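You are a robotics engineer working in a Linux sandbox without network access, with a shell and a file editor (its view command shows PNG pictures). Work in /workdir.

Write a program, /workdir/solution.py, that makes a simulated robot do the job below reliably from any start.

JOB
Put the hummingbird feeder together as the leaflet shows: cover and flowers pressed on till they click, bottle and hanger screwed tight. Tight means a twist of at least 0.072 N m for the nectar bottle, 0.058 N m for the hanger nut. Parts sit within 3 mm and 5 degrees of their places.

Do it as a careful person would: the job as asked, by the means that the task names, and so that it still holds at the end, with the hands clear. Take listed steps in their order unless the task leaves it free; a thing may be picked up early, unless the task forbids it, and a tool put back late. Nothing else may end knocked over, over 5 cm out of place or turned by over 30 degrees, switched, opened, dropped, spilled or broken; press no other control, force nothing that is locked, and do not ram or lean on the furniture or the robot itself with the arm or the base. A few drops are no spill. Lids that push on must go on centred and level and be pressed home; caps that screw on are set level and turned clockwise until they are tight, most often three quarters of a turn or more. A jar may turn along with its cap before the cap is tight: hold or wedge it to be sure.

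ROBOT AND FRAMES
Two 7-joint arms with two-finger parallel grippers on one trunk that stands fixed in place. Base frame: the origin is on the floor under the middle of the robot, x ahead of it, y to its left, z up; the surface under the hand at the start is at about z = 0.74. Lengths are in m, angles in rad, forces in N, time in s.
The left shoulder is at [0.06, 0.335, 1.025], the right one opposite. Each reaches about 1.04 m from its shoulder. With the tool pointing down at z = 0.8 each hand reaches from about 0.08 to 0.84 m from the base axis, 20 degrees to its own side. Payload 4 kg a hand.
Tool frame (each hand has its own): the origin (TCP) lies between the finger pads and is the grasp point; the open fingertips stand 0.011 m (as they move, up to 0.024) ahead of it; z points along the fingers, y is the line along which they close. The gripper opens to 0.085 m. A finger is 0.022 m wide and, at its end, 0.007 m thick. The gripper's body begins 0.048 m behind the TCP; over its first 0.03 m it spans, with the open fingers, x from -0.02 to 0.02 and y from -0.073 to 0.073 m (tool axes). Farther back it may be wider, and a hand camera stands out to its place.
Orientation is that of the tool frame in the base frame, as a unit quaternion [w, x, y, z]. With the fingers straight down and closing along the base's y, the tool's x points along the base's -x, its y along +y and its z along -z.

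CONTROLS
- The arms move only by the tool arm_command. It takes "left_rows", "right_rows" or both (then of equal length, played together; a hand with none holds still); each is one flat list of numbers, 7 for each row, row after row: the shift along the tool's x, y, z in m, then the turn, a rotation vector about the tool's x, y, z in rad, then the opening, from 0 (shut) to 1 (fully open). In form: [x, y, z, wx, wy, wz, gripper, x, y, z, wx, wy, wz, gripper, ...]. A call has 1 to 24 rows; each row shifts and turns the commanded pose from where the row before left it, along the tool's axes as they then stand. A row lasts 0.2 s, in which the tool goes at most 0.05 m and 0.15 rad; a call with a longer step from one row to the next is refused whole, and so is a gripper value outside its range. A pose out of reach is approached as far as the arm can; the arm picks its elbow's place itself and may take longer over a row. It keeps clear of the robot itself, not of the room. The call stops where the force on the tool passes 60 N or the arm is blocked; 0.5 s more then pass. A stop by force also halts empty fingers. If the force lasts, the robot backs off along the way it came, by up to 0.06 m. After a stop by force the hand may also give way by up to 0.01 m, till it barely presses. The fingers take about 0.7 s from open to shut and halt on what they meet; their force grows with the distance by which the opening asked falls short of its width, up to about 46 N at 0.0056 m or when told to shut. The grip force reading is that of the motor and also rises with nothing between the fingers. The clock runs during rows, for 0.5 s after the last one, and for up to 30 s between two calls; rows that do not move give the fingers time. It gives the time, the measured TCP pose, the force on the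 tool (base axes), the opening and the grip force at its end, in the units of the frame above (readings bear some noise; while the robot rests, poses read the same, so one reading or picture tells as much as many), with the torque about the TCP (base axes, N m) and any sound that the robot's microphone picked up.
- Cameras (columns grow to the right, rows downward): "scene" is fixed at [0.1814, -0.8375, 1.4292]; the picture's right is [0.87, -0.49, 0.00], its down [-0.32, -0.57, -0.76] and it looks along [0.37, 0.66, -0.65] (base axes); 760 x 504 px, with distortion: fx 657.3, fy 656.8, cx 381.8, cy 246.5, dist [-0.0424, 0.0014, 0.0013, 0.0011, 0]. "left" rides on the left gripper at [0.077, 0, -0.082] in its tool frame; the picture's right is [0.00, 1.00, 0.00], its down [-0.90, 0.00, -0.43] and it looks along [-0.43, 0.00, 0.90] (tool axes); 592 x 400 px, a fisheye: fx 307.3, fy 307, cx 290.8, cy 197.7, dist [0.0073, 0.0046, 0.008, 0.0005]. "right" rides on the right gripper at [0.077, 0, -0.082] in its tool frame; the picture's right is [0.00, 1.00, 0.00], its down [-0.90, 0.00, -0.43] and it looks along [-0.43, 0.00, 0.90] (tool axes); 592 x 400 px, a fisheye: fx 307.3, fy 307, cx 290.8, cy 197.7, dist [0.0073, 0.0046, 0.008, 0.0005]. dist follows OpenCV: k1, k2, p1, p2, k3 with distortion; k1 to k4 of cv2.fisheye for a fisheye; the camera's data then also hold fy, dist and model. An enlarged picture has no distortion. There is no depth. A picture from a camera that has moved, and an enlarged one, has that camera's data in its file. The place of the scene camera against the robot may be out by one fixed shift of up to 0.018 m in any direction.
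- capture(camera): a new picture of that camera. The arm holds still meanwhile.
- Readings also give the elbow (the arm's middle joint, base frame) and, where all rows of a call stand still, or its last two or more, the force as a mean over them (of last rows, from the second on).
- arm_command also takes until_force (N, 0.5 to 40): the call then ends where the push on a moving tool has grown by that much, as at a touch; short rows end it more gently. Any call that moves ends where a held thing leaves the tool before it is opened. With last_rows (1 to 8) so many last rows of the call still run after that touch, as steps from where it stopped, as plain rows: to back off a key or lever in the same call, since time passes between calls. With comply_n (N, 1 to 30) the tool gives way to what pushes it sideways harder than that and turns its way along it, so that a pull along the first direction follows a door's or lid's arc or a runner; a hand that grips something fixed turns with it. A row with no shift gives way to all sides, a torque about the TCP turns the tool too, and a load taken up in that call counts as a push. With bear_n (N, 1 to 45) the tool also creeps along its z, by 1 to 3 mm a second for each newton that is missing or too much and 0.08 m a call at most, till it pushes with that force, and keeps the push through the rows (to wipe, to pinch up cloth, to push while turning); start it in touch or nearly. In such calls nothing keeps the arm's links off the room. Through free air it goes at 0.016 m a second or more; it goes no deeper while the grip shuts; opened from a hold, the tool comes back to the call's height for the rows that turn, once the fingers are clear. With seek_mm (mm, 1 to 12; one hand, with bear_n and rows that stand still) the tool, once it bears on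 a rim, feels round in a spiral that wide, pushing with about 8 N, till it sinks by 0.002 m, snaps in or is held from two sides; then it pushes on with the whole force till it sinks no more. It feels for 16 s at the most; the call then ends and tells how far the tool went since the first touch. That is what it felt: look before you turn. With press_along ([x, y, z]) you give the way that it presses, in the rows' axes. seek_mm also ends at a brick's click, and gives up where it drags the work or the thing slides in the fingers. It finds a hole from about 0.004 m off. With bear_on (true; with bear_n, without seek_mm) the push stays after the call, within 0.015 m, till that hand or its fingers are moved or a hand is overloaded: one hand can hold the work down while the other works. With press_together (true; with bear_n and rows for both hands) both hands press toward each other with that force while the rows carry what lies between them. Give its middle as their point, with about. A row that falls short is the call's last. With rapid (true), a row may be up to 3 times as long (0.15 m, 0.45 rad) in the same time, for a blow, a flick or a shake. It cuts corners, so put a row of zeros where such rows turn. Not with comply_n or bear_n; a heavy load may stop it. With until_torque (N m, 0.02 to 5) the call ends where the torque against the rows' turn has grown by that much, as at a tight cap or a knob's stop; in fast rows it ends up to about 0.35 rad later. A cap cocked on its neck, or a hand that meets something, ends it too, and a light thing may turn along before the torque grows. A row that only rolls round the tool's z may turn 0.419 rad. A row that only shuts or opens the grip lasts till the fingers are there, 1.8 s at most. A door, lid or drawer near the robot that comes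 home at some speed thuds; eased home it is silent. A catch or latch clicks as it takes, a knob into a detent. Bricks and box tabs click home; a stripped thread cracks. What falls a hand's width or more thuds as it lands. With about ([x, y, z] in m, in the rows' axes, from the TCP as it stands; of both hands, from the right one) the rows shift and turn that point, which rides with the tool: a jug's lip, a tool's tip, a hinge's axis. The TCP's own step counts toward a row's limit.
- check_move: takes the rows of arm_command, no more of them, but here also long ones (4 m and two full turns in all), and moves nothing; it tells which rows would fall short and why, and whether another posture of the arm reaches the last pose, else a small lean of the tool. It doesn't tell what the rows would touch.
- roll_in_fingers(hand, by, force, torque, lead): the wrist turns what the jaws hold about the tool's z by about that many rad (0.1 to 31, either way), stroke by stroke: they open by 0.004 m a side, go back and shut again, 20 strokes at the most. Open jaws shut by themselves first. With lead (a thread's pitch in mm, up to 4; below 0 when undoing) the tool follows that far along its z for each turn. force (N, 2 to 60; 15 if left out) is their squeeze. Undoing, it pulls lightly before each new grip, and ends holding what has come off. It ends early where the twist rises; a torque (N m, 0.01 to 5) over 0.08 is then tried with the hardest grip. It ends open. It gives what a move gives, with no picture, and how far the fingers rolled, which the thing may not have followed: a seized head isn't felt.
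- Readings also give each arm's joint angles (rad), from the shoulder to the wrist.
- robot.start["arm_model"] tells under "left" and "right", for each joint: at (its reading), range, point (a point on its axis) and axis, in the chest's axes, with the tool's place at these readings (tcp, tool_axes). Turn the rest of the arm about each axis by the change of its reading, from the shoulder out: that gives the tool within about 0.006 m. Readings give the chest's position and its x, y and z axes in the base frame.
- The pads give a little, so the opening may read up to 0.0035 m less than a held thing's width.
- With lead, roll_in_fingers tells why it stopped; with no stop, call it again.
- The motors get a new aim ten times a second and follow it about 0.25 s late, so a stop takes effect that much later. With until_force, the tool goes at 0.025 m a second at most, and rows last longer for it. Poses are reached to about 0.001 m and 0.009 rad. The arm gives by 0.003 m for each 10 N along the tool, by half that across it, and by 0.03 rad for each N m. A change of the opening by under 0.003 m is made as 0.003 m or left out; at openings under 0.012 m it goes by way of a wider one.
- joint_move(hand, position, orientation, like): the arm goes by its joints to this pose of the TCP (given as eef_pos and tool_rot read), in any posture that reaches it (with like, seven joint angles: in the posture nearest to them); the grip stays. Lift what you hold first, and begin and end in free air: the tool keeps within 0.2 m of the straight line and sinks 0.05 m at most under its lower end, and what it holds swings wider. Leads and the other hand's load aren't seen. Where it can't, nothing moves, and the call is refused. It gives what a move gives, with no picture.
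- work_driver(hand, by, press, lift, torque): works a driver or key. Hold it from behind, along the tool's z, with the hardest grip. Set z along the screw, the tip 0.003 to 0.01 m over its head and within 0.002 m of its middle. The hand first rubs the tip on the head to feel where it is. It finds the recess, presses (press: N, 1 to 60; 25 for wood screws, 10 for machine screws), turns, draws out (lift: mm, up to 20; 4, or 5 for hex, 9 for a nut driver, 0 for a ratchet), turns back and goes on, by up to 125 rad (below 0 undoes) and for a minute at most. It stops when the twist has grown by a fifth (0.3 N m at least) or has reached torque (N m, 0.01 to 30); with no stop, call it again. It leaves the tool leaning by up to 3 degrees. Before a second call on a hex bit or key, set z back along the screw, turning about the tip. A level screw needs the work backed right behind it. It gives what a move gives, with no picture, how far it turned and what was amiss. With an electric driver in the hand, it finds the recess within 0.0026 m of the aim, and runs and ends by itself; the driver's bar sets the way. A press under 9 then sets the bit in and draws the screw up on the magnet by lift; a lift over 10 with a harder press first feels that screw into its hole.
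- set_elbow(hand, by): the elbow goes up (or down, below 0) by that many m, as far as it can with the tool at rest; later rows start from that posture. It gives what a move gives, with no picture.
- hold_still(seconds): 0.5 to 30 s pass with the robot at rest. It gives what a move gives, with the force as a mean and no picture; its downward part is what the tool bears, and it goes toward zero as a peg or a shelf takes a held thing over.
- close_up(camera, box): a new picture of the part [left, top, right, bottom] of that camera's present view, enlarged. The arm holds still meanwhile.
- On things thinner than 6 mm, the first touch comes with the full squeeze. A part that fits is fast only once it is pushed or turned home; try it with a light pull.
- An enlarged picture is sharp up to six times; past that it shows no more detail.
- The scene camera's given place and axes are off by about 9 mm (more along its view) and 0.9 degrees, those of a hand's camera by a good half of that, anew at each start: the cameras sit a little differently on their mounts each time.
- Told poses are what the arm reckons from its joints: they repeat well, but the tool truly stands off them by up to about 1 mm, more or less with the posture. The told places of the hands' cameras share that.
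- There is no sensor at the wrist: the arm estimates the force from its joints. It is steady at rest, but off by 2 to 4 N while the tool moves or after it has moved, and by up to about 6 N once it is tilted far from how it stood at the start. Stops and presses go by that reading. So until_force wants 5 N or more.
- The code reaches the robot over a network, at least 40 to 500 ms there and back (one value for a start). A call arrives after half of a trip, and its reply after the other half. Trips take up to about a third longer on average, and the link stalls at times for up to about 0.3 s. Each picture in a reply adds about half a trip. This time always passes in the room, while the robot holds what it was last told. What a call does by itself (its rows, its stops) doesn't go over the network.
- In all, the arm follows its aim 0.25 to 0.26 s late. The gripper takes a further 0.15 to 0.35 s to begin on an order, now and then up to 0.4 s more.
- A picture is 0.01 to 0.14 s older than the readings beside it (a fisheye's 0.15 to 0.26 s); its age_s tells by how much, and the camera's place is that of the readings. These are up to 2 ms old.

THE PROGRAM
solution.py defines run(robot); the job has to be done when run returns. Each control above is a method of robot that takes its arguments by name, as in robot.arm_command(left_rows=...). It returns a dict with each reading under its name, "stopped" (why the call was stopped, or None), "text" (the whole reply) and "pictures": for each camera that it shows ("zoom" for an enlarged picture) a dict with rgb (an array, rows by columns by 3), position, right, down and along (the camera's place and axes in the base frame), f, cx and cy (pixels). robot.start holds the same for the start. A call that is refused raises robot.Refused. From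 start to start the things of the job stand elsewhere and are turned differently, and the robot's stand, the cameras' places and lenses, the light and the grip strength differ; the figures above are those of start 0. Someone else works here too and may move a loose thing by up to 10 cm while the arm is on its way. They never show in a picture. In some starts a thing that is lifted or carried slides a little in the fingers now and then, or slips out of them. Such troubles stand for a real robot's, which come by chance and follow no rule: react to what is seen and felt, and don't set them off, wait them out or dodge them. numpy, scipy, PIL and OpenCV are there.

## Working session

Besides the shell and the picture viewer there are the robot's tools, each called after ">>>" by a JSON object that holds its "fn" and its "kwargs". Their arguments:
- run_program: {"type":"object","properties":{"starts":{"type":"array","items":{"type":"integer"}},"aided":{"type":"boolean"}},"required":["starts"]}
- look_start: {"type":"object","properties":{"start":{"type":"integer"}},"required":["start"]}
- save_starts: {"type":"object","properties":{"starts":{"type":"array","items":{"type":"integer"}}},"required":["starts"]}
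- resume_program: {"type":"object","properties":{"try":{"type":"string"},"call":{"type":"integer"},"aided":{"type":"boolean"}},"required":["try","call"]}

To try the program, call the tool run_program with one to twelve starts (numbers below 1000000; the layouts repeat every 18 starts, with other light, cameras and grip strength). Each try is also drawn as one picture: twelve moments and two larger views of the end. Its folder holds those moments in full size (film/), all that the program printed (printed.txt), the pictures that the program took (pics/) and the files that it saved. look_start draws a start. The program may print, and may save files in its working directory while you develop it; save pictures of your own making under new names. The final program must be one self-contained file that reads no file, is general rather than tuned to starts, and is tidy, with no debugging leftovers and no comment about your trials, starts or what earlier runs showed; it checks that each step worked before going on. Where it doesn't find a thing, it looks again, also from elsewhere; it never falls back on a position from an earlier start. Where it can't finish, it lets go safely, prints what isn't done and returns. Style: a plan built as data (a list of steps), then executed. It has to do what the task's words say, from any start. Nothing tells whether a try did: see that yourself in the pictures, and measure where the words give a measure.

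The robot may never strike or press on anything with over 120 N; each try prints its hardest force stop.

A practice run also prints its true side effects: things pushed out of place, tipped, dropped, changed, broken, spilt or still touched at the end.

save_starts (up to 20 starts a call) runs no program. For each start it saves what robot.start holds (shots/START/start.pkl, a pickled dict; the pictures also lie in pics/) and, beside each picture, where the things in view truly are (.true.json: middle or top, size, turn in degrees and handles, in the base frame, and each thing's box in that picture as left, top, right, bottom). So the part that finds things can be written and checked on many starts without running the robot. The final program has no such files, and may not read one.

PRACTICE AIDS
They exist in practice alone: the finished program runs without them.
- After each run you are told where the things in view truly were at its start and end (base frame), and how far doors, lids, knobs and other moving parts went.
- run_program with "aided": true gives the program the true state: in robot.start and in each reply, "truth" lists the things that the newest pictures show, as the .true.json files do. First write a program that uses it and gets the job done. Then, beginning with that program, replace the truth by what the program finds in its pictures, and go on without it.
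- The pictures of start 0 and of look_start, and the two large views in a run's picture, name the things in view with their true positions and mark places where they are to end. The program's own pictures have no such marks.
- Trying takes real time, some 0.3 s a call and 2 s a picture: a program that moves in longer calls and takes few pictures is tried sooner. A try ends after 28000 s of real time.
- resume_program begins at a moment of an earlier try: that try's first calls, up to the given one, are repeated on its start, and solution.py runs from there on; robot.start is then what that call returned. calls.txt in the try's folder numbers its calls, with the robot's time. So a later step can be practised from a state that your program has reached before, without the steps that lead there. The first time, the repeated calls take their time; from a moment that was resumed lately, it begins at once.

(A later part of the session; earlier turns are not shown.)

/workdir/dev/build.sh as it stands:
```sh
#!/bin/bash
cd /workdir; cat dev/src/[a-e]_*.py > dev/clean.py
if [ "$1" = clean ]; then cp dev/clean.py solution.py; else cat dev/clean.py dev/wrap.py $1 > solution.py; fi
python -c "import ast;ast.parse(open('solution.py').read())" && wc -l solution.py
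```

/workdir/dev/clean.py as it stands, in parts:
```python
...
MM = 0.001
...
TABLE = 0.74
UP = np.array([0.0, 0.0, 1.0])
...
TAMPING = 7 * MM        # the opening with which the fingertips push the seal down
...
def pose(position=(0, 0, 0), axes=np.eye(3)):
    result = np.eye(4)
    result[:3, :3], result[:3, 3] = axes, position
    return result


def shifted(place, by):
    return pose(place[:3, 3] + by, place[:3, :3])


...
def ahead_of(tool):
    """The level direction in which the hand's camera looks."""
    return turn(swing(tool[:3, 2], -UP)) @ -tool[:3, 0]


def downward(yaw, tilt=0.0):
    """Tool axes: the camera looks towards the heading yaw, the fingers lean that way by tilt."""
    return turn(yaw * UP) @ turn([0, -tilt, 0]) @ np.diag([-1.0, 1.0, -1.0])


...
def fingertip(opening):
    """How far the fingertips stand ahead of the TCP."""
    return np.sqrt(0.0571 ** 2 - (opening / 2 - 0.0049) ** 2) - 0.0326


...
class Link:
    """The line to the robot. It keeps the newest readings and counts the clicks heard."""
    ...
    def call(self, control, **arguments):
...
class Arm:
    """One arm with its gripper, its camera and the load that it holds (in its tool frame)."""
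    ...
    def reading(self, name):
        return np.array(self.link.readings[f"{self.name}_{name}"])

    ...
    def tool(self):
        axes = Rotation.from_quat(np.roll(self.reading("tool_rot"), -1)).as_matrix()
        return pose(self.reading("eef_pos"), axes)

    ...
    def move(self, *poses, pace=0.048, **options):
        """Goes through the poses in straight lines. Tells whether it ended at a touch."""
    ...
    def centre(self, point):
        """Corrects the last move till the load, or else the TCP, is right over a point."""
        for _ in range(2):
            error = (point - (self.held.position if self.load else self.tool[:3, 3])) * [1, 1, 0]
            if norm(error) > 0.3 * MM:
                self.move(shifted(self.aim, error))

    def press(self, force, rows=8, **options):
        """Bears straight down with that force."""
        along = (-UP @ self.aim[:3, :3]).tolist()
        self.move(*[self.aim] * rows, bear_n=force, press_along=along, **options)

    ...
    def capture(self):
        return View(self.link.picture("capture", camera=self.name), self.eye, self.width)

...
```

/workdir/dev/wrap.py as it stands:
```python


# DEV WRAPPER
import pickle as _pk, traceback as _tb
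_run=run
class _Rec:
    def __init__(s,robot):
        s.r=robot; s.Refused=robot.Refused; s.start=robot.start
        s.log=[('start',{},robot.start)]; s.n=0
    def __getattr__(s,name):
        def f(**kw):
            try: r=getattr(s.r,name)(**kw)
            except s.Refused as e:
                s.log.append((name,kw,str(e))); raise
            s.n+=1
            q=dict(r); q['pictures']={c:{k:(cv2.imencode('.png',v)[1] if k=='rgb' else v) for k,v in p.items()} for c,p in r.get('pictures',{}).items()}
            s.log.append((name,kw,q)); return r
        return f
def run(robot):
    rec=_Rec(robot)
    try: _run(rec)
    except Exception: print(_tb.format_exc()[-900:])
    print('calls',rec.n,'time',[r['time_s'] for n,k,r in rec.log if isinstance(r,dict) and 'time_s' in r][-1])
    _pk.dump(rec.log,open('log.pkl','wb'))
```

>>> {"fn": "run_program", "kwargs": {"starts": [506,507,508,509,510,511,512,513,514,515,516,517]}}

```text
start 506: the program ran to its end; ended at 1249 s after 1028 calls; force stops 0; side effects: none; picture: runs/053_start506/film.png
truly, at the start (base frame, m): feeder basin middle [0.541, -0.006, 0.754], turned -94.0 degrees; perch ring middle [0.579, 0.224, 0.747], turned 174.0 degrees; bottle seal middle [0.346, -0.025, 0.744], turned 4.0 degrees; rain guard middle [0.59, -0.389, 0.757], turned 22.0 degrees; ant moat middle [0.426, 0.071, 0.75], turned 155.0 degrees; basin cover middle [0.609, -0.181, 0.756], turned -101.0 degrees; feeder flower middle [0.407, -0.078, 0.751], turned -64.0 degrees; feeder flower middle [0.488, -0.122, 0.751], turned 97.0 degrees; feeder flower middle [0.405, -0.412, 0.751], turned 96.0 degrees; feeder flower middle [0.661, -0.017, 0.751], turned 88.0 degrees; feeder flower middle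 [0.349, -0.078, 0.751], turned -2.0 degrees; feeder flower middle [0.437, -0.142, 0.751], turned -129.0 degrees; nectar bottle middle [0.39, 0.266, 0.769], turned 98.0 degrees; hanger nut middle [0.714, 0.421, 0.748], turned -159.0 degrees; flower holder middle [0.435, -0.245, 0.749], turned -90.0 degrees; leaflet middle [0.827, -0.033, 0.873], turned -86.0 degrees
truly, at the end (base frame, m): feeder basin middle [0.545, -0.008, 0.754], turned -94.0 degrees; perch ring middle [0.545, -0.008, 0.753], turned 166.0 degrees; bottle seal middle [0.545, -0.008, 0.787], turned 5.0 degrees; rain guard middle [0.59, -0.389, 0.757], turned 22.0 degrees; ant moat middle [0.426, 0.071, 0.75], turned 155.0 degrees; basin cover middle [0.545, -0.008, 0.777], turned -90.0 degrees; feeder flower middle [0.506, 0.015, 0.772], turned -62.0 degrees; feeder flower middle [0.545, -0.053, 0.772], turned 112.0 degrees; feeder flower middle [0.545, 0.037, 0.772], turned 111.0 degrees; feeder flower middle [0.584, -0.03, 0.772], turned 81.0 degrees; feeder flower middle [0.584, 0.015, 0.772], turned -6.0 degrees; feeder flower middle [0.506, -0.03, 0.772], turned -165.0 degrees; nectar bottle middle [0.39, 0.266, 0.769], turned 98.0 degrees; hanger nut middle [0.714, 0.421, 0.748], turned -159.0 degrees; flower holder middle [0.435, -0.245, 0.749], turned -90.0 degrees
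cover: the fingers missed the cover
seal: the seal is not felt in its place
seal: no hand can get at the seal
seal: no hand can get at the seal
seal: no hand can get at the seal
seal: the seal is not felt in its place
seal: no hand can get at the seal
seal: the seal is not felt in its place
seal: no hand can get at the seal
Not done: seal, bottle, guard, moat, nut

start 507: the program ran to its end; ended at 807 s after 513 calls; force stops 0; side effects: none; picture: runs/053_start507/film.png
truly, at the start (base frame, m): feeder basin middle [0.556, 0.079, 0.754], turned -86.0 degrees; perch ring middle [0.587, 0.306, 0.747], turned 166.0 degrees; bottle seal middle [0.627, 0.581, 0.744], turned -96.0 degrees; rain guard middle [0.564, -0.371, 0.757], turned 58.0 degrees; ant moat middle [0.837, 0.424, 0.75], turned -163.0 degrees; basin cover middle [0.628, -0.132, 0.756], turned -83.0 degrees; feeder flower middle [0.653, -0.255, 0.751], turned -119.0 degrees; feeder flower middle [0.505, -0.035, 0.751], turned -72.0 degrees; feeder flower middle [0.359, -0.143, 0.751], turned -169.0 degrees; feeder flower middle [0.449, 0.034, 0.751], turned -172.0 degrees; feeder flower middle [0.726, 0.098, 0.751], turned -134.0 degrees; feeder flower middle [0.752, -0.083, 0.751], turned 83.0 degrees; nectar bottle middle [0.547, 0.494, 0.769], turned -162.0 degrees; hanger nut middle [0.405, 0.359, 0.748], turned 32.0 degrees; flower holder middle [0.485, -0.145, 0.749], turned -90.0 degrees
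truly, at the end (base frame, m): feeder basin middle [0.557, 0.088, 0.754], turned -53.0 degrees; perch ring middle [0.557, 0.087, 0.753], turned -143.0 degrees; bottle seal middle [0.556, 0.088, 0.776], turned -67.0 degrees; rain guard middle [0.557, 0.088, 0.899], turned 127.0 degrees; ant moat middle [0.557, 0.087, 0.926], turned -139.0 degrees; basin cover middle [0.557, 0.088, 0.777], turned -43.0 degrees; feeder flower middle [0.566, 0.132, 0.772], turned -86.0 degrees; feeder flower middle [0.59, 0.057, 0.772], turned -30.0 degrees; feeder flower middle [0.523, 0.118, 0.772], turned -72.0 degrees; feeder flower middle [0.547, 0.044, 0.772], turned -132.0 degrees; feeder flower middle [0.6, 0.101, 0.772], turned -87.0 degrees; feeder flower middle [0.514, 0.074, 0.772], turned 115.0 degrees; nectar bottle middle [0.557, 0.088, 0.862], turned 129.0 degrees; hanger nut middle [0.557, 0.088, 0.955], turned 30.0 degrees
The bottle is tight, at 0.120 N m or more.
The nut is tight, at 0.110 N m or more.
The feeder is together.

start 508: the program ran to its end; ended at 1027 s after 502 calls; force stops 0; side effects: none; picture: runs/053_start508/film.png
truly, at the start (base frame, m): feeder basin middle [0.544, -0.09, 0.754], turned 1.0 degrees; perch ring middle [0.618, 0.193, 0.747], turned -41.0 degrees; bottle seal middle [0.403, 0.127, 0.744], turned 128.0 degrees; rain guard middle [0.62, -0.454, 0.757], turned -16.0 degrees; ant moat middle [0.428, 0.051, 0.75], turned -15.0 degrees; basin cover middle [0.672, -0.285, 0.756], turned -74.0 degrees; feeder flower middle [0.418, -0.011, 0.751], turned -48.0 degrees; feeder flower middle [0.377, -0.129, 0.751], turned -26.0 degrees; feeder flower middle [0.486, -0.455, 0.751], turned -89.0 degrees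; feeder flower middle [0.411, -0.078, 0.751], turned -144.0 degrees; feeder flower middle [0.382, -0.404, 0.751], turned 152.0 degrees; feeder flower middle [0.443, -0.161, 0.751], turned -121.0 degrees; nectar bottle middle [0.721, -0.054, 0.769], turned -92.0 degrees; hanger nut middle [0.658, 0.377, 0.748], turned 7.0 degrees; flower holder middle [0.485, -0.295, 0.749], turned -90.0 degrees
truly, at the end (base frame, m): feeder basin middle [0.556, -0.089, 0.754], turned 31.0 degrees; perch ring middle [0.556, -0.089, 0.753], turned -20.0 degrees; bottle seal middle [0.556, -0.088, 0.776], turned 164.0 degrees; rain guard middle [0.556, -0.089, 0.899], turned 4.0 degrees; ant moat middle [0.556, -0.089, 0.926], turned 8.0 degrees; basin cover middle [0.556, -0.089, 0.777], turned -45.0 degrees; feeder flower middle [0.568, -0.046, 0.772], turned -17.0 degrees; feeder flower middle [0.588, -0.121, 0.772], turned 9.0 degrees; feeder flower middle [0.6, -0.077, 0.772], turned -33.0 degrees; feeder flower middle [0.524, -0.058, 0.772], turned -106.0 degrees; feeder flower middle [0.513, -0.101, 0.772], turned -117.0 degrees; feeder flower middle [0.545, -0.133, 0.772], turned -91.0 degrees; nectar bottle middle [0.556, -0.089, 0.862], turned 26.0 degrees; hanger nut middle [0.556, -0.089, 0.955], turned 120.0 degrees; flower holder middle [0.485, -0.295, 0.749], turned -90.0 degrees
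The bottle is tight, at 0.100 N m or more.
The nut is tight, at 0.110 N m or more.
The feeder is together.

start 509: the program ran to its end; ended at 1198 s after 618 calls; force stops 0; side effects: none; picture: runs/053_start509/film.png
truly, at the start (base frame, m): feeder basin middle [0.422, -0.031, 0.754], turned 88.0 degrees; perch ring middle [0.451, 0.19, 0.747], turned -7.0 degrees; bottle seal middle [0.573, 0.053, 0.744], turned 148.0 degrees; rain guard middle [0.594, -0.341, 0.757], turned 118.0 degrees; ant moat middle [0.367, 0.36, 0.75], turned -140.0 degrees; basin cover middle [0.584, -0.172, 0.756], turned -81.0 degrees; feeder flower middle [0.311, 0.094, 0.751], turned 4.0 degrees; feeder flower middle [0.573, -0.048, 0.751], turned 5.0 degrees; feeder flower middle [0.385, -0.31, 0.751], turned -86.0 degrees; feeder flower middle [0.649, -0.032, 0.751], turned -10.0 degrees; feeder flower middle [0.334, -0.357, 0.751], turned -66.0 degrees; feeder flower middle [0.701, -0.035, 0.751], turned -90.0 degrees; nectar bottle middle [0.643, 0.264, 0.769], turned -140.0 degrees; hanger nut middle [0.76, 0.321, 0.748], turned -93.0 degrees; flower holder middle [0.435, -0.195, 0.749], turned -90.0 degrees
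truly, at the end (base frame, m): feeder basin middle [0.422, -0.013, 0.754], turned 119.0 degrees; perch ring middle [0.422, -0.014, 0.753], turned 30.0 degrees; bottle seal middle [0.421, -0.013, 0.776], turned -178.0 degrees; rain guard middle [0.422, -0.013, 0.899], turned 140.0 degrees; ant moat middle [0.422, -0.013, 0.926], turned -116.0 degrees; basin cover middle [0.422, -0.013, 0.777], turned -44.0 degrees; feeder flower middle [0.389, 0.018, 0.772], turned 42.0 degrees; feeder flower middle [0.465, 0.0, 0.772], turned 40.0 degrees; feeder flower middle [0.379, -0.026, 0.772], turned -61.0 degrees; feeder flower middle [0.455, -0.044, 0.772], turned 26.0 degrees; feeder flower middle [0.433, 0.031, 0.772], turned -16.0 degrees; feeder flower middle [0.411, -0.057, 0.772], turned -61.0 degrees; nectar bottle middle [0.422, -0.013, 0.862], turned -111.0 degrees; hanger nut middle [0.422, -0.013, 0.955], turned 135.0 degrees; flower holder middle [0.435, -0.195, 0.749], turned -90.0 degrees
cover: the part slipped out of the fingers
The bottle is tight, at 0.100 N m or more.
nut: the nut is not seen in the fingers as it was taken
The nut is tight, at 0.130 N m or more.
The feeder is together.

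start 510: the program ran to its end; ended at 905 s after 558 calls; force stops 0; side effects: none; picture: runs/053_start510/film.png
truly, at the start (base frame, m): feeder basin middle [0.549, 0.013, 0.754], turned 31.0 degrees; perch ring middle [0.697, 0.312, 0.747], turned -47.0 degrees; bottle seal middle [0.532, 0.397, 0.744], turned 116.0 degrees; rain guard middle [0.731, -0.384, 0.757], turned -102.0 degrees; ant moat middle [0.508, 0.207, 0.75], turned 157.0 degrees; basin cover middle [0.732, -0.123, 0.756], turned -90.0 degrees; feeder flower middle [0.508, -0.339, 0.751], turned 91.0 degrees; feeder flower middle [0.776, -0.227, 0.751], turned -88.0 degrees; feeder flower middle [0.439, -0.21, 0.751], turned 168.0 degrees; feeder flower middle [0.748, -0.013, 0.751], turned -10.0 degrees; feeder flower middle [0.613, -0.334, 0.751], turned -179.0 degrees; feeder flower middle [0.688, 0.035, 0.751], turned 78.0 degrees; nectar bottle middle [0.804, 0.377, 0.769], turned 29.0 degrees; hanger nut middle [0.501, 0.304, 0.748], turned 109.0 degrees; flower holder middle [0.535, -0.195, 0.749], turned -90.0 degrees
truly, at the end (base frame, m): feeder basin middle [0.553, 0.01, 0.754], turned 61.0 degrees; perch ring middle [0.553, 0.009, 0.753], turned -5.0 degrees; bottle seal middle [0.553, 0.011, 0.776], turned 147.0 degrees; rain guard middle [0.553, 0.01, 0.899], turned -64.0 degrees; ant moat middle [0.553, 0.011, 0.926], turned -174.0 degrees; basin cover middle [0.553, 0.01, 0.777], turned -59.0 degrees; feeder flower middle [0.529, 0.049, 0.772], turned 126.0 degrees; feeder flower middle [0.574, 0.05, 0.772], turned -47.0 degrees; feeder flower middle [0.576, -0.028, 0.772], turned -177.0 degrees; feeder flower middle [0.508, 0.01, 0.772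], turned 26.0 degrees; feeder flower middle [0.531, -0.029, 0.772], turned -134.0 degrees; feeder flower middle [0.598, 0.011, 0.772], turned 113.0 degrees; nectar bottle middle [0.553, 0.01, 0.862], turned -71.0 degrees; hanger nut middle [0.553, 0.01, 0.955], turned 120.0 degrees; flower holder middle [0.535, -0.195, 0.749], turned -90.0 degrees
bottle: the bottle is no longer where it was
The bottle is tight, at 0.160 N m or more.
The nut is tight, at 0.140 N m or more.
The feeder is together.

start 511: the program ran to its end; ended at 814 s after 506 calls; force stops 0; side effects: none; picture: runs/053_start511/film.png
truly, at the start (base frame, m): feeder basin middle [0.567, -0.029, 0.754], turned -119.0 degrees; perch ring middle [0.592, 0.214, 0.747], turned -88.0 degrees; bottle seal middle [0.378, -0.004, 0.744], turned -56.0 degrees; rain guard middle [0.66, -0.415, 0.757], turned -99.0 degrees; ant moat middle [0.385, 0.222, 0.75], turned 14.0 degrees; basin cover middle [0.592, -0.22, 0.756], turned 14.0 degrees; feeder flower middle [0.367, 0.101, 0.751], turned 83.0 degrees; feeder flower middle [0.335, -0.189, 0.751], turned -121.0 degrees; feeder flower middle [0.423, -0.066, 0.751], turned 45.0 degrees; feeder flower middle [0.362, -0.061, 0.751], turned 16.0 degrees; feeder flower middle [0.439, -0.126, 0.751], turned 42.0 degrees; feeder flower middle [0.419, -0.408, 0.751], turned -129.0 degrees; nectar bottle middle [0.6, 0.427, 0.769], turned 121.0 degrees; hanger nut middle [0.444, 0.303, 0.748], turned -11.0 degrees; flower holder middle [0.435, -0.245, 0.749], turned -90.0 degrees; leaflet middle [0.812, -0.054, 0.873], turned -88.0 degrees
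truly, at the end (base frame, m): feeder basin middle [0.574, -0.027, 0.754], turned -89.0 degrees; perch ring middle [0.575, -0.027, 0.753], turned -41.0 degrees; bottle seal middle [0.574, -0.027, 0.776], turned -32.0 degrees; rain guard middle [0.574, -0.027, 0.899], turned -62.0 degrees; ant moat middle [0.573, -0.028, 0.926], turned 37.0 degrees; basin cover middle [0.574, -0.027, 0.777], turned 46.0 degrees; feeder flower middle [0.53, -0.016, 0.772], turned 125.0 degrees; feeder flower middle [0.542, -0.06, 0.772], turned -136.0 degrees; feeder flower middle [0.586, -0.071, 0.772], turned 82.0 degrees; feeder flower middle [0.617, -0.038, 0.772], turned 55.0 degrees; feeder flower middle [0.562, 0.016, 0.772], turned 67.0 degrees; nectar bottle middle [0.574, -0.027, 0.862], turned 143.0 degrees; hanger nut middle [0.574, -0.027, 0.955], turned 120.0 degrees; flower holder middle [0.435, -0.245, 0.749], turned -90.0 degrees
The bottle is tight, at 0.110 N m or more.
The nut is tight, at 0.110 N m or more.
The feeder is together.

start 512: the program ran to its end; ended at 1107 s after 622 calls; force stops 0; side effects: none; picture: runs/053_start512/film.png
truly, at the start (base frame, m): feeder basin middle [0.665, -0.059, 0.754], turned 176.0 degrees; perch ring middle [0.725, 0.181, 0.747], turned -175.0 degrees; bottle seal middle [0.511, 0.169, 0.744], turned -36.0 degrees; rain guard middle [0.767, -0.438, 0.757], turned -55.0 degrees; ant moat middle [0.428, 0.067, 0.75], turned -49.0 degrees; basin cover middle [0.706, -0.225, 0.756], turned -88.0 degrees; feeder flower middle [0.541, -0.361, 0.751], turned 43.0 degrees; feeder flower middle [0.761, -0.328, 0.751], turned 27.0 degrees; feeder flower middle [0.627, -0.447, 0.751], turned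 -117.0 degrees; feeder flower middle [0.511, 0.041, 0.751], turned -166.0 degrees; feeder flower middle [0.682, -0.323, 0.751], turned -114.0 degrees; feeder flower middle [0.497, -0.016, 0.751], turned 87.0 degrees; nectar bottle middle [0.736, 0.36, 0.769], turned -12.0 degrees; hanger nut middle [0.516, 0.344, 0.748], turned 124.0 degrees; flower holder middle [0.535, -0.245, 0.749], turned -90.0 degrees
truly, at the end (base frame, m): feeder basin middle [0.624, -0.089, 0.754], turned -151.0 degrees; perch ring middle [0.624, -0.088, 0.753], turned -138.0 degrees; bottle seal middle [0.625, -0.088, 0.776], turned -5.0 degrees; rain guard middle [0.624, -0.089, 0.899], turned -28.0 degrees; ant moat middle [0.624, -0.089, 0.926], turned -26.0 degrees; basin cover middle [0.624, -0.089, 0.777], turned -57.0 degrees; feeder flower middle [0.579, -0.092, 0.772], turned 69.0 degrees; feeder flower middle [0.604, -0.129, 0.772], turned 58.0 degrees; feeder flower middle [0.644, -0.049, 0.772], turned -26.0 degrees; feeder flower middle [0.649, -0.126, 0.772], turned -131.0 degrees; feeder flower middle [0.669, -0.086, 0.772], turned -41.0 degrees; feeder flower middle [0.599, -0.051, 0.772], turned 116.0 degrees; nectar bottle middle [0.624, -0.089, 0.862], turned 127.0 degrees; hanger nut middle [0.624, -0.089, 0.955], turned 90.0 degrees; flower holder middle [0.535, -0.245, 0.749], turned -90.0 degrees
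seal: the seal is not felt in its place
The bottle is tight, at 0.100 N m or more.
The nut is tight, at 0.130 N m or more.
The feeder is together.

start 513: the program ran to its end; ended at 1161 s after 785 calls; force stops 0; side effects: none; picture: runs/053_start513/film.png
truly, at the start (base frame, m): feeder basin middle [0.605, -0.114, 0.754], turned -93.0 degrees; perch ring middle [0.467, 0.091, 0.747], turned -93.0 degrees; bottle seal middle [0.392, -0.15, 0.744], turned 114.0 degrees; rain guard middle [0.551, -0.517, 0.757], turned -78.0 degrees; ant moat middle [0.709, 0.182, 0.75], turned 26.0 degrees; basin cover middle [0.599, -0.32, 0.756], turned -87.0 degrees; feeder flower middle [0.48, -0.183, 0.751], turned 126.0 degrees; feeder flower middle [0.386, -0.216, 0.751], turned -76.0 degrees; feeder flower middle [0.343, -0.303, 0.751], turned 136.0 degrees; feeder flower middle [0.328, -0.182, 0.751], turned -167.0 degrees; feeder flower middle [0.678, -0.456, 0.751], turned 154.0 degrees; feeder flower middle [0.449, -0.504, 0.751], turned -72.0 degrees; nectar bottle middle [0.467, 0.285, 0.769], turned 132.0 degrees; hanger nut middle [0.334, 0.187, 0.748], turned 70.0 degrees; flower holder middle [0.435, -0.345, 0.749], turned -90.0 degrees
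truly, at the end (base frame, m): feeder basin middle [0.6, -0.107, 0.754], turned -58.0 degrees; perch ring middle [0.6, -0.107, 0.753], turned -46.0 degrees; bottle seal middle [0.599, -0.107, 0.776], turned 140.0 degrees; rain guard middle [0.6, -0.107, 0.899], turned -40.0 degrees; ant moat middle [0.6, -0.107, 0.926], turned 47.0 degrees; basin cover middle [0.6, -0.107, 0.777], turned -55.0 degrees; feeder flower middle [0.626, -0.144, 0.772], turned 158.0 degrees; feeder flower middle [0.574, -0.07, 0.772], turned -43.0 degrees; feeder flower middle [0.645, -0.103, 0.772], turned 143.0 degrees; feeder flower middle [0.581, -0.148, 0.772], turned -159.0 degrees; feeder flower middle [0.619, -0.066, 0.772], turned -173.0 degrees; feeder flower middle [0.555, -0.111, 0.772], turned -43.0 degrees; nectar bottle middle [0.6, -0.107, 0.862], turned 143.0 degrees; hanger nut middle [0.6, -0.107, 0.955], turned 105.0 degrees; flower holder middle [0.435, -0.345, 0.749], turned -90.0 degrees
ring: the fingers missed the ring
cover: the part slipped out of the fingers
bottle: the bottle is no longer where it was
The bottle is tight, at 0.120 N m or more.
The nut is tight, at 0.120 N m or more.
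The feeder is together.

start 514: the program ran to its end; ended at 1042 s after 591 calls; force stops 0; side effects: none; picture: runs/053_start514/film.png
truly, at the start (base frame, m): feeder basin middle [0.609, 0.031, 0.754], turned -120.0 degrees; perch ring middle [0.638, 0.26, 0.747], turned -175.0 degrees; bottle seal middle [0.44, 0.191, 0.744], turned 176.0 degrees; rain guard middle [0.699, -0.325, 0.757], turned -121.0 degrees; ant moat middle [0.717, 0.407, 0.75], turned -36.0 degrees; basin cover middle [0.633, -0.158, 0.756], turned -99.0 degrees; feeder flower middle [0.44, 0.193, 0.751], turned -12.0 degrees; feeder flower middle [0.414, -0.072, 0.751], turned 42.0 degrees; feeder flower middle [0.754, -0.106, 0.751], turned 112.0 degrees; feeder flower middle [0.739, -0.008, 0.751], turned 43.0 degrees; feeder flower middle [0.542, -0.316, 0.751], turned -78.0 degrees; feeder flower middle [0.452, 0.061, 0.751], turned 0.0 degrees; nectar bottle middle [0.502, 0.466, 0.769], turned -51.0 degrees; hanger nut middle [0.493, 0.247, 0.748], turned 16.0 degrees; flower holder middle [0.485, -0.195, 0.749], turned -90.0 degrees
truly, at the end (base frame, m): feeder basin middle [0.609, 0.035, 0.754], turned -86.0 degrees; perch ring middle [0.608, 0.034, 0.753], turned -132.0 degrees; bottle seal middle [0.609, 0.035, 0.776], turned -156.0 degrees; rain guard middle [0.609, 0.035, 0.899], turned -40.0 degrees; ant moat middle [0.609, 0.035, 0.926], turned -15.0 degrees; basin cover middle [0.609, 0.035, 0.777], turned -56.0 degrees; feeder flower middle [0.584, 0.072, 0.772], turned 18.0 degrees; feeder flower middle [0.589, -0.005, 0.772], turned 173.0 degrees; feeder flower middle [0.654, 0.038, 0.772], turned 70.0 degrees; feeder flower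 middle [0.634, -0.002, 0.772], turned 167.0 degrees; feeder flower middle [0.564, 0.032, 0.772], turned 44.0 degrees; nectar bottle middle [0.609, 0.035, 0.862], turned 114.0 degrees; hanger nut middle [0.609, 0.035, 0.955], turned 0.0 degrees; flower holder middle [0.485, -0.195, 0.749], turned -90.0 degrees
The bottle is tight, at 0.160 N m or more.
The nut is tight, at 0.130 N m or more.
The feeder is together.

start 515: the program ran to its end; ended at 872 s after 546 calls; force stops 0; side effects: none; picture: runs/053_start515/film.png
truly, at the start (base frame, m): feeder basin middle [0.52, 0.093, 0.754], turned -147.0 degrees; perch ring middle [0.481, 0.408, 0.747], turned 15.0 degrees; bottle seal middle [0.64, 0.282, 0.744], turned -173.0 degrees; rain guard middle [0.586, -0.127, 0.757], turned 100.0 degrees; ant moat middle [0.354, 0.229, 0.75], turned -97.0 degrees; basin cover middle [0.461, -0.437, 0.756], turned 76.0 degrees; feeder flower middle [0.337, -0.08, 0.751], turned 17.0 degrees; feeder flower middle [0.432, -0.055, 0.751], turned 10.0 degrees; feeder flower middle [0.327, -0.311, 0.751], turned -157.0 degrees; feeder flower middle [0.634, -0.337, 0.751], turned -175.0 degrees; feeder flower middle [0.647, -0.423, 0.751], turned -8.0 degrees; feeder flower middle [0.561, -0.323, 0.751], turned 123.0 degrees; nectar bottle middle [0.734, 0.364, 0.769], turned -117.0 degrees; hanger nut middle [0.388, 0.008, 0.748], turned 165.0 degrees; flower holder middle [0.435, -0.245, 0.749], turned -90.0 degrees; leaflet middle [0.777, 0.016, 0.873], turned -90.0 degrees
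truly, at the end (base frame, m): feeder basin middle [0.524, 0.095, 0.754], turned -112.0 degrees; perch ring middle [0.524, 0.094, 0.753], turned 58.0 degrees; bottle seal middle [0.523, 0.095, 0.776], turned -133.0 degrees; rain guard middle [0.524, 0.095, 0.899], turned 168.0 degrees; ant moat middle [0.524, 0.095, 0.926], turned -74.0 degrees; basin cover middle [0.524, 0.095, 0.777], turned 110.0 degrees; feeder flower middle [0.568, 0.087, 0.772], turned 72.0 degrees; feeder flower middle [0.539, 0.052, 0.772], turned 43.0 degrees; feeder flower middle [0.479, 0.102, 0.772], turned -146.0 degrees; feeder flower middle [0.553, 0.129, 0.772], turned -145.0 degrees; feeder flower middle [0.508, 0.137, 0.772], turned 89.0 degrees; feeder flower middle [0.495, 0.06, 0.772], turned 97.0 degrees; nectar bottle middle [0.524, 0.095, 0.862], turned -157.0 degrees; hanger nut middle [0.524, 0.095, 0.955], turned -150.0 degrees; flower holder middle [0.435, -0.245, 0.749], turned -90.0 degrees
bottle: the bottle is no longer where it was
The bottle is tight, at 0.120 N m or more.
The nut is tight, at 0.120 N m or more.
The feeder is together.

start 516: the program ran to its end; ended at 976 s after 558 calls; force stops 0; side effects: none; picture: runs/053_start516/film.png
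truly, at the start (base frame, m): feeder basin middle [0.54, -0.145, 0.754], turned 81.0 degrees; perch ring middle [0.587, 0.145, 0.747], turned 160.0 degrees; bottle seal middle [0.405, -0.001, 0.744], turned 131.0 degrees; rain guard middle [0.531, -0.602, 0.757], turned 83.0 degrees; ant moat middle [0.401, 0.092, 0.75], turned -159.0 degrees; basin cover middle [0.595, -0.323, 0.756], turned -92.0 degrees; feeder flower middle [0.678, -0.217, 0.751], turned 139.0 degrees; feeder flower middle [0.564, -0.463, 0.751], turned -124.0 degrees; feeder flower middle [0.338, -0.022, 0.751], turned -38.0 degrees; feeder flower middle [0.516, -0.484, 0.751], turned -79.0 degrees; feeder flower middle [0.369, -0.117, 0.751], turned -83.0 degrees; feeder flower middle [0.467, -0.487, 0.751], turned 6.0 degrees; nectar bottle middle [0.395, 0.255, 0.769], turned -61.0 degrees; hanger nut middle [0.512, 0.305, 0.748], turned -62.0 degrees; flower holder middle [0.435, -0.345, 0.749], turned -90.0 degrees
truly, at the end (base frame, m): feeder basin middle [0.547, -0.142, 0.754], turned 120.0 degrees; perch ring middle [0.547, -0.142, 0.753], turned -153.0 degrees; bottle seal middle [0.547, -0.141, 0.776], turned 171.0 degrees; rain guard middle [0.547, -0.142, 0.899], turned 126.0 degrees; ant moat middle [0.547, -0.142, 0.926], turned -127.0 degrees; basin cover middle [0.547, -0.142, 0.777], turned -51.0 degrees; feeder flower middle [0.592, -0.135, 0.772], turned 176.0 degrees; feeder flower middle [0.575, -0.177, 0.772], turned -82.0 degrees; feeder flower middle [0.519, -0.107, 0.772], turned -12.0 degrees; feeder flower middle [0.531, -0.184, 0.772], turned 6.0 degrees; feeder flower middle [0.503, -0.149, 0.772], turned -42.0 degrees; feeder flower middle [0.563, -0.1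, 0.772], turned 108.0 degrees; nectar bottle middle [0.547, -0.142, 0.862], turned 134.0 degrees; hanger nut middle [0.547, -0.142, 0.955], turned -75.0 degrees; flower holder middle [0.435, -0.345, 0.749], turned -90.0 degrees
The bottle is tight, at 0.160 N m or more.
nut: the part slipped out of the fingers
The nut is tight, at 0.110 N m or more.
The feeder is together.

start 517: the program ran to its end; ended at 1003 s after 552 calls; force stops 0; side effects: none; picture: runs/053_start517/film.png
truly, at the start (base frame, m): feeder basin middle [0.581, -0.017, 0.754], turned -92.0 degrees; perch ring middle [0.699, 0.238, 0.747], turned -96.0 degrees; bottle seal middle [0.498, 0.326, 0.744], turned 5.0 degrees; rain guard middle [0.706, -0.351, 0.757], turned -106.0 degrees; ant moat middle [0.72, 0.001, 0.75], turned -104.0 degrees; basin cover middle [0.715, -0.19, 0.756], turned -77.0 degrees; feeder flower middle [0.806, -0.009, 0.751], turned 177.0 degrees; feeder flower middle [0.598, 0.101, 0.751], turned 57.0 degrees; feeder flower middle [0.548, 0.104, 0.751], turned -75.0 degrees; feeder flower middle [0.669, -0.474, 0.751], turned -26.0 degrees; feeder flower middle [0.586, -0.436, 0.751], turned 27.0 degrees; feeder flower middle [0.528, -0.375, 0.751], turned 78.0 degrees; nectar bottle middle [0.739, 0.428, 0.769], turned -36.0 degrees; hanger nut middle [0.71, 0.08, 0.748], turned -167.0 degrees; flower holder middle [0.535, -0.245, 0.749], turned -90.0 degrees
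truly, at the end (base frame, m): feeder basin middle [0.584, -0.025, 0.754], turned -58.0 degrees; perch ring middle [0.584, -0.026, 0.753], turned -47.0 degrees; bottle seal middle [0.584, -0.026, 0.776], turned 40.0 degrees; rain guard middle [0.584, -0.025, 0.899], turned -69.0 degrees; ant moat middle [0.584, -0.025, 0.926], turned -82.0 degrees; basin cover middle [0.584, -0.025, 0.777], turned -41.0 degrees; feeder flower middle [0.575, -0.069, 0.772], turned -162.0 degrees; feeder flower middle [0.592, 0.02, 0.772], turned 84.0 degrees; feeder flower middle [0.55, 0.005, 0.772], turned -44.0 degrees; feeder flower middle [0.541, -0.039, 0.772], turned -47.0 degrees; feeder flower middle [0.618, -0.054, 0.772], turned 118.0 degrees; feeder flower middle [0.626, -0.01, 0.772], turned 117.0 degrees; nectar bottle middle [0.584, -0.025, 0.862], turned 143.0 degrees; hanger nut middle [0.584, -0.025, 0.955], turned 105.0 degrees; flower holder middle [0.535, -0.245, 0.749], turned -90.0 degrees
seal: the part slipped out of the fingers
The bottle is tight, at 0.170 N m or more.
The nut is tight, at 0.130 N m or more.
The feeder is together.
```

View /workdir/runs/053_start506/film.png

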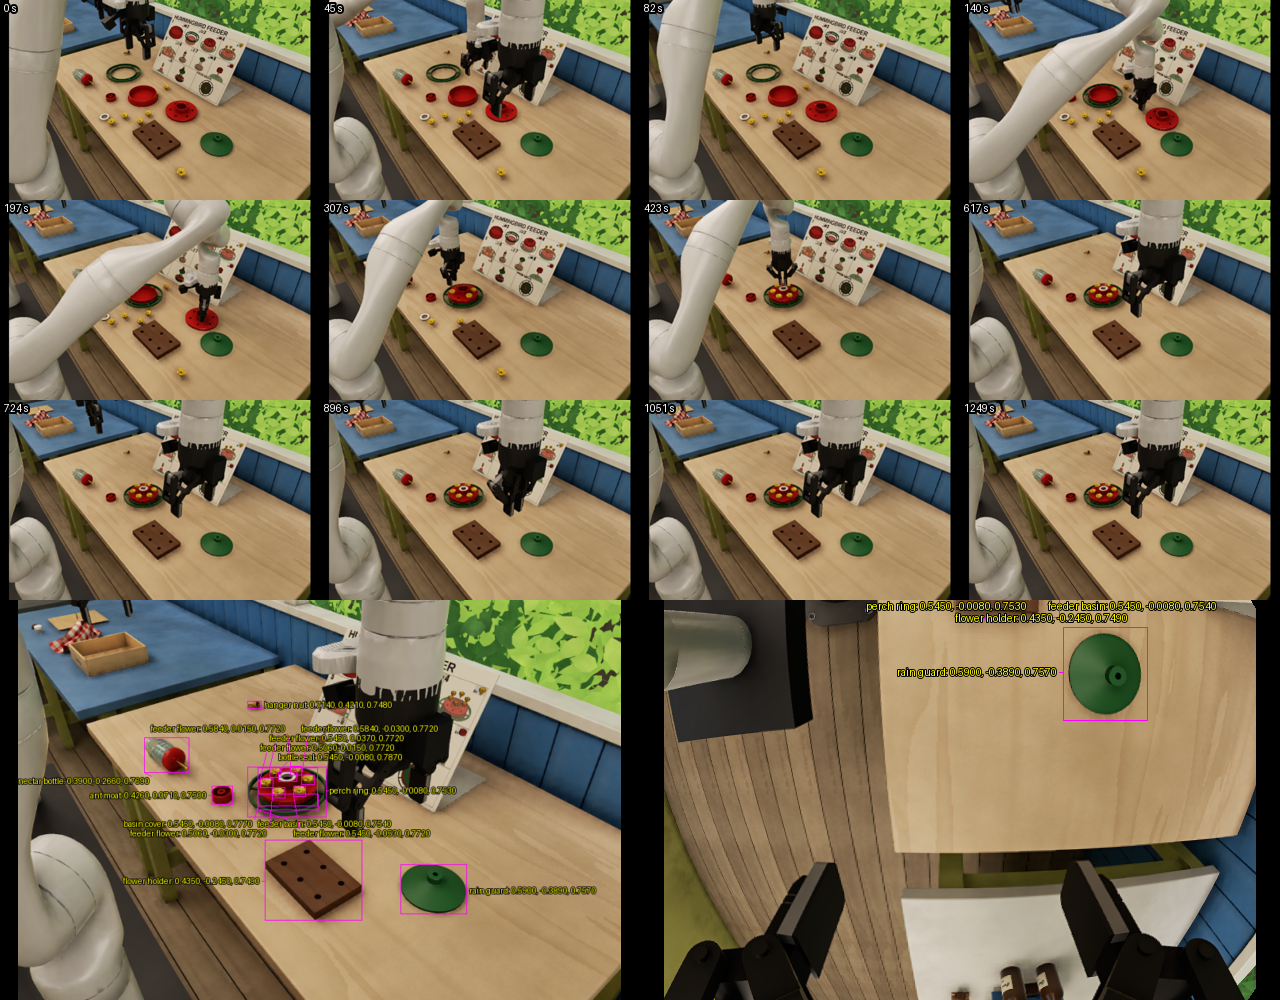

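```bash
cd /workdir; ls runs/053_start506; ls runs/053_start506/pics | grep png | wc -l; ls runs/053_start506/pics | grep png | sed -n '75,125p' | tr '\n' ' '; grep -n joint_move runs/053_start506/calls.txt | tr '\n' ';'; grep -il leant runs/053*/*.txt
```

```text
calls.txt
film
film.png
pics
printed.txt
solution.py
287
165_zoom.png 166_zoom.png 167_zoom.png 168_zoom.png 172_left.png 173_zoom.png 174_zoom.png 175_zoom.png 176_zoom.png 177_zoom.png 178_zoom.png 180_zoom.png 181_zoom.png 182_zoom.png 183_zoom.png 187_right.png 188_zoom.png 189_zoom.png 190_zoom.png 191_zoom.png 198_zoom.png 207_zoom.png 222_zoom.png 226_zoom.png 235_zoom.png 244_zoom.png 248_zoom.png 257_zoom.png 269_zoom.png 273_zoom.png 282_zoom.png 292_zoom.png 297_zoom.png 305_zoom.png 314_zoom.png 318_zoom.png 327_zoom.png 338_zoom.png 342_zoom.png 350_zoom.png 361_zoom.png 365_zoom.png 374_zoom.png 397_zoom.png 401_left.png 406_right.png 407_zoom.png 408_zoom.png 412_left.png 413_zoom.png 414_zoom.png 1:1 2.7 s joint_move;2:2 5.4 s joint_move;126:126 148.7 s joint_move;127:127 150.5 s joint_move;350:350 429.6 s joint_move;351:351 431.3 s joint_move;444:444 546.8 s joint_move;445:445 548.0 s joint_move;540:540 659.1 s joint_move;541:541 661.3 s joint_move;636:636 772.6 s joint_move;637:637 773.9 s joint_move;737:737 897.5 s joint_move;738:738 899.5 s joint_move;831:831 1011.9 s joint_move;832:832 1013.3 s joint_move;932:932 1136.0 s joint_move;933:933 1137.0 s joint_move;
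```

```bash
cd /workdir; sed -n 322,351p runs/053_start506/calls.txt | tr '\n' ';'; cat > /tmp/x1.py <<'EOF'

def run(robot):
    from types import SimpleNamespace
    pics=robot.capture(camera='left')['pictures']; pics.update(robot.capture(camera='right')['pictures'])
    robot.start=dict(robot.start); robot.start['pictures']=pics
    link=Link(robot); arms=[Arm(link,n) for n in('left','right')]
    arm=min(arms,key=lambda a:a.tool[2,3]); arm.opening=arm.width
    def tell(s):
        r=link.call('capture',camera='scene')
        t=[(np.round(t['centre'],4).tolist(),t['tilt']) for t in r.get('truth') or [] if 'seal' in t['name']]
        print(s,'tips %.1f'%((arm.tool[2,3]-fingertip(arm.width)-TABLE)/MM),'w %.1f'%(arm.width/MM),arm.reading('contact_force'),np.round(arm.tool[:2,3],4),t)
    tell('begin')
    arm.opening=TAMPING
    w=ahead_of(arm.tool)
    top=pose(np.array([0.545,-0.008,TABLE+0.0675+fingertip(TAMPING)]),downward(np.arctan2(w[1],w[0])))
    arm.move(shifted(top,0.02*UP)); arm.move(top); arm.centre(top[:3,3]); tell('over')
    arm.move(shifted(top,-30.5*MM*UP),until_force=6,pace=0.005); tell('touch')
    for f in (12,20,30):
        arm.press(f); tell('press %d'%f)
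    arm.press(2); tell('ease')
    arm.move(top); tell('up')
    arm.move(shifted(top,0.08*UP)); tell('away')
EOF
dev/build.sh /tmp/x1.py
```

```text
322 392.4 s check_move;323 395.0 s arm_command;324 396.3 s hold_still;325 396.4 s close_up;326 397.0 s check_move;327 398.0 s arm_command;328 401.0 s arm_command;329 402.4 s arm_command;330 402.7 s check_move;331 405.5 s arm_command;332 406.8 s hold_still;333 406.9 s close_up;334 408.4 s arm_command;335 409.7 s arm_command;336 411.1 s arm_command;337 411.9 s arm_command;338 412.1 s check_move;339 413.7 s arm_command;340 414.5 s arm_command;341 415.3 s arm_command;342 416.8 s arm_command;343 419.0 s arm_command;344 421.2 s arm_command;345 422.0 s arm_command;346 422.9 s arm_command;347 424.1 s arm_command;348 424.2 s check_move;349 428.8 s arm_command;350 429.6 s joint_move;351 431.3 s joint_move;2011 solution.py
```

>>> {"fn": "resume_program", "kwargs": {"try": "053_start506", "call": 337, "aided": true}}

```text
start 506: the program ran to its end; ended at 430 s after 21 calls; force stops 0; side effects: none; picture: runs/054_start506/film.png
truly, at the start (base frame, m): feeder basin middle [0.541, -0.006, 0.754], turned -94.0 degrees; perch ring middle [0.579, 0.224, 0.747], turned 174.0 degrees; bottle seal middle [0.346, -0.025, 0.744], turned 4.0 degrees; rain guard middle [0.59, -0.389, 0.757], turned 22.0 degrees; ant moat middle [0.426, 0.071, 0.75], turned 155.0 degrees; basin cover middle [0.609, -0.181, 0.756], turned -101.0 degrees; feeder flower middle [0.407, -0.078, 0.751], turned -64.0 degrees; feeder flower middle [0.488, -0.122, 0.751], turned 97.0 degrees; feeder flower middle [0.405, -0.412, 0.751], turned 96.0 degrees; feeder flower middle [0.661, -0.017, 0.751], turned 88.0 degrees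; feeder flower middle [0.349, -0.078, 0.751], turned -2.0 degrees; feeder flower middle [0.437, -0.142, 0.751], turned -129.0 degrees; nectar bottle middle [0.39, 0.266, 0.769], turned 98.0 degrees; hanger nut middle [0.714, 0.421, 0.748], turned -159.0 degrees; flower holder middle [0.435, -0.245, 0.749], turned -90.0 degrees; leaflet middle [0.827, -0.033, 0.873], turned -86.0 degrees
truly, at the end (base frame, m): feeder basin middle [0.544, -0.008, 0.754], turned -94.0 degrees; perch ring middle [0.543, -0.008, 0.753], turned 166.0 degrees; bottle seal middle [0.546, -0.007, 0.776], turned 4.0 degrees; rain guard middle [0.59, -0.389, 0.757], turned 22.0 degrees; ant moat middle [0.426, 0.071, 0.75], turned 155.0 degrees; basin cover middle [0.544, -0.008, 0.777], turned -90.0 degrees; feeder flower middle [0.505, 0.014, 0.772], turned -62.0 degrees; feeder flower middle [0.545, -0.053, 0.772], turned 112.0 degrees; feeder flower middle [0.544, 0.037, 0.772], turned 111.0 degrees; feeder flower middle [0.584, -0.03, 0.772], turned 81.0 degrees; feeder flower middle [0.583, 0.015, 0.772], turned -6.0 degrees; feeder flower middle [0.506, -0.031, 0.772], turned -165.0 degrees; nectar bottle middle [0.39, 0.266, 0.769], turned 98.0 degrees; hanger nut middle [0.714, 0.421, 0.748], turned -159.0 degrees; leaflet middle [0.827, -0.033, 0.873], turned -86.0 degrees; flower holder middle [0.435, -0.245, 0.749], turned -90.0 degrees
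begin tips 80.6 w 48.4 [-0.1 -1.7 -0.5] [ 0.5437 -0.0112] [([0.543, -0.01, 0.791], 13)]
over tips 67.7 w 7.2 [ 0.6 -0.8 -0.4] [ 0.5452 -0.0078] [([0.543, -0.01, 0.791], 13)]
touch tips 56.3 w 7.2 [-0.4 -1.5  0.9] [ 0.5447 -0.0082] [([0.543, -0.01, 0.79], 12)]
press 12 tips 52.9 w 7.2 [-2.4 -3.3 10.5] [ 0.5449 -0.0078] [([0.544, -0.009, 0.788], 5)]
press 20 tips 45.4 w 7.2 [-3.7 -4.3 18. ] [ 0.5465 -0.0066] [([0.546, -0.007, 0.781], 0)]
press 30 tips 40.1 w 7.2 [-5.4 -5.4 29.7] [ 0.5475 -0.0058] [([0.547, -0.006, 0.776], 0)]
ease tips 40.0 w 7.2 [1.2 0.  2.8] [ 0.5454 -0.0072] [([0.546, -0.007, 0.776], 0)]
up tips 66.4 w 7.2 [ 0.5  0.  -1. ] [ 0.544  -0.0087] [([0.546, -0.007, 0.776], 0)]
away tips 147.0 w 7.2 [-0.1 -1.9 -0.5] [ 0.5447 -0.0076] [([0.546, -0.007, 0.776], 0)]
```

```bash
cd /workdir; printf '\nATTEMPTS=3\n' > /tmp/three.py; dev/build.sh /tmp/three.py
```

```text
1991 solution.py
```

>>> {"fn": "run_program", "kwargs": {"starts": [506], "aided": true}}

```text
start 506: the program ran to its end; ended at 821 s after 514 calls; force stops 0; side effects: none; picture: runs/055_start506/film.png
truly, at the start (base frame, m): feeder basin middle [0.541, -0.006, 0.754], turned -94.0 degrees; perch ring middle [0.579, 0.224, 0.747], turned 174.0 degrees; bottle seal middle [0.346, -0.025, 0.744], turned 4.0 degrees; rain guard middle [0.59, -0.389, 0.757], turned 22.0 degrees; ant moat middle [0.426, 0.071, 0.75], turned 155.0 degrees; basin cover middle [0.609, -0.181, 0.756], turned -101.0 degrees; feeder flower middle [0.407, -0.078, 0.751], turned -64.0 degrees; feeder flower middle [0.488, -0.122, 0.751], turned 97.0 degrees; feeder flower middle [0.405, -0.412, 0.751], turned 96.0 degrees; feeder flower middle [0.661, -0.017, 0.751], turned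 88.0 degrees; feeder flower middle [0.349, -0.078, 0.751], turned -2.0 degrees; feeder flower middle [0.437, -0.142, 0.751], turned -129.0 degrees; nectar bottle middle [0.39, 0.266, 0.769], turned 98.0 degrees; hanger nut middle [0.714, 0.421, 0.748], turned -159.0 degrees; flower holder middle [0.435, -0.245, 0.749], turned -90.0 degrees; leaflet middle [0.827, -0.033, 0.873], turned -86.0 degrees
truly, at the end (base frame, m): feeder basin middle [0.546, -0.014, 0.754], turned -60.0 degrees; perch ring middle [0.545, -0.014, 0.753], turned -147.0 degrees; bottle seal middle [0.546, -0.015, 0.776], turned 32.0 degrees; rain guard middle [0.546, -0.014, 0.899], turned 62.0 degrees; ant moat middle [0.545, -0.014, 0.926], turned 179.0 degrees; basin cover middle [0.546, -0.014, 0.777], turned -71.0 degrees; feeder flower middle [0.561, -0.057, 0.772], turned -29.0 degrees; feeder flower middle [0.59, -0.023, 0.772], turned 131.0 degrees; feeder flower middle [0.517, -0.049, 0.772], turned 71.0 degrees; feeder flower middle [0.575, 0.02, 0.772], turned 130.0 degrees; feeder flower middle [0.531, 0.028, 0.772], turned 29.0 degrees; feeder flower middle [0.502, -0.006, 0.772], turned -85.0 degrees; nectar bottle middle [0.546, -0.014, 0.862], turned 147.0 degrees; hanger nut middle [0.546, -0.014, 0.955], turned 120.0 degrees; flower holder middle [0.435, -0.245, 0.749], turned -90.0 degrees
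The bottle is tight, at 0.140 N m or more.
The nut is tight, at 0.140 N m or more.
The feeder is together.
calls 514 time 821.0
```

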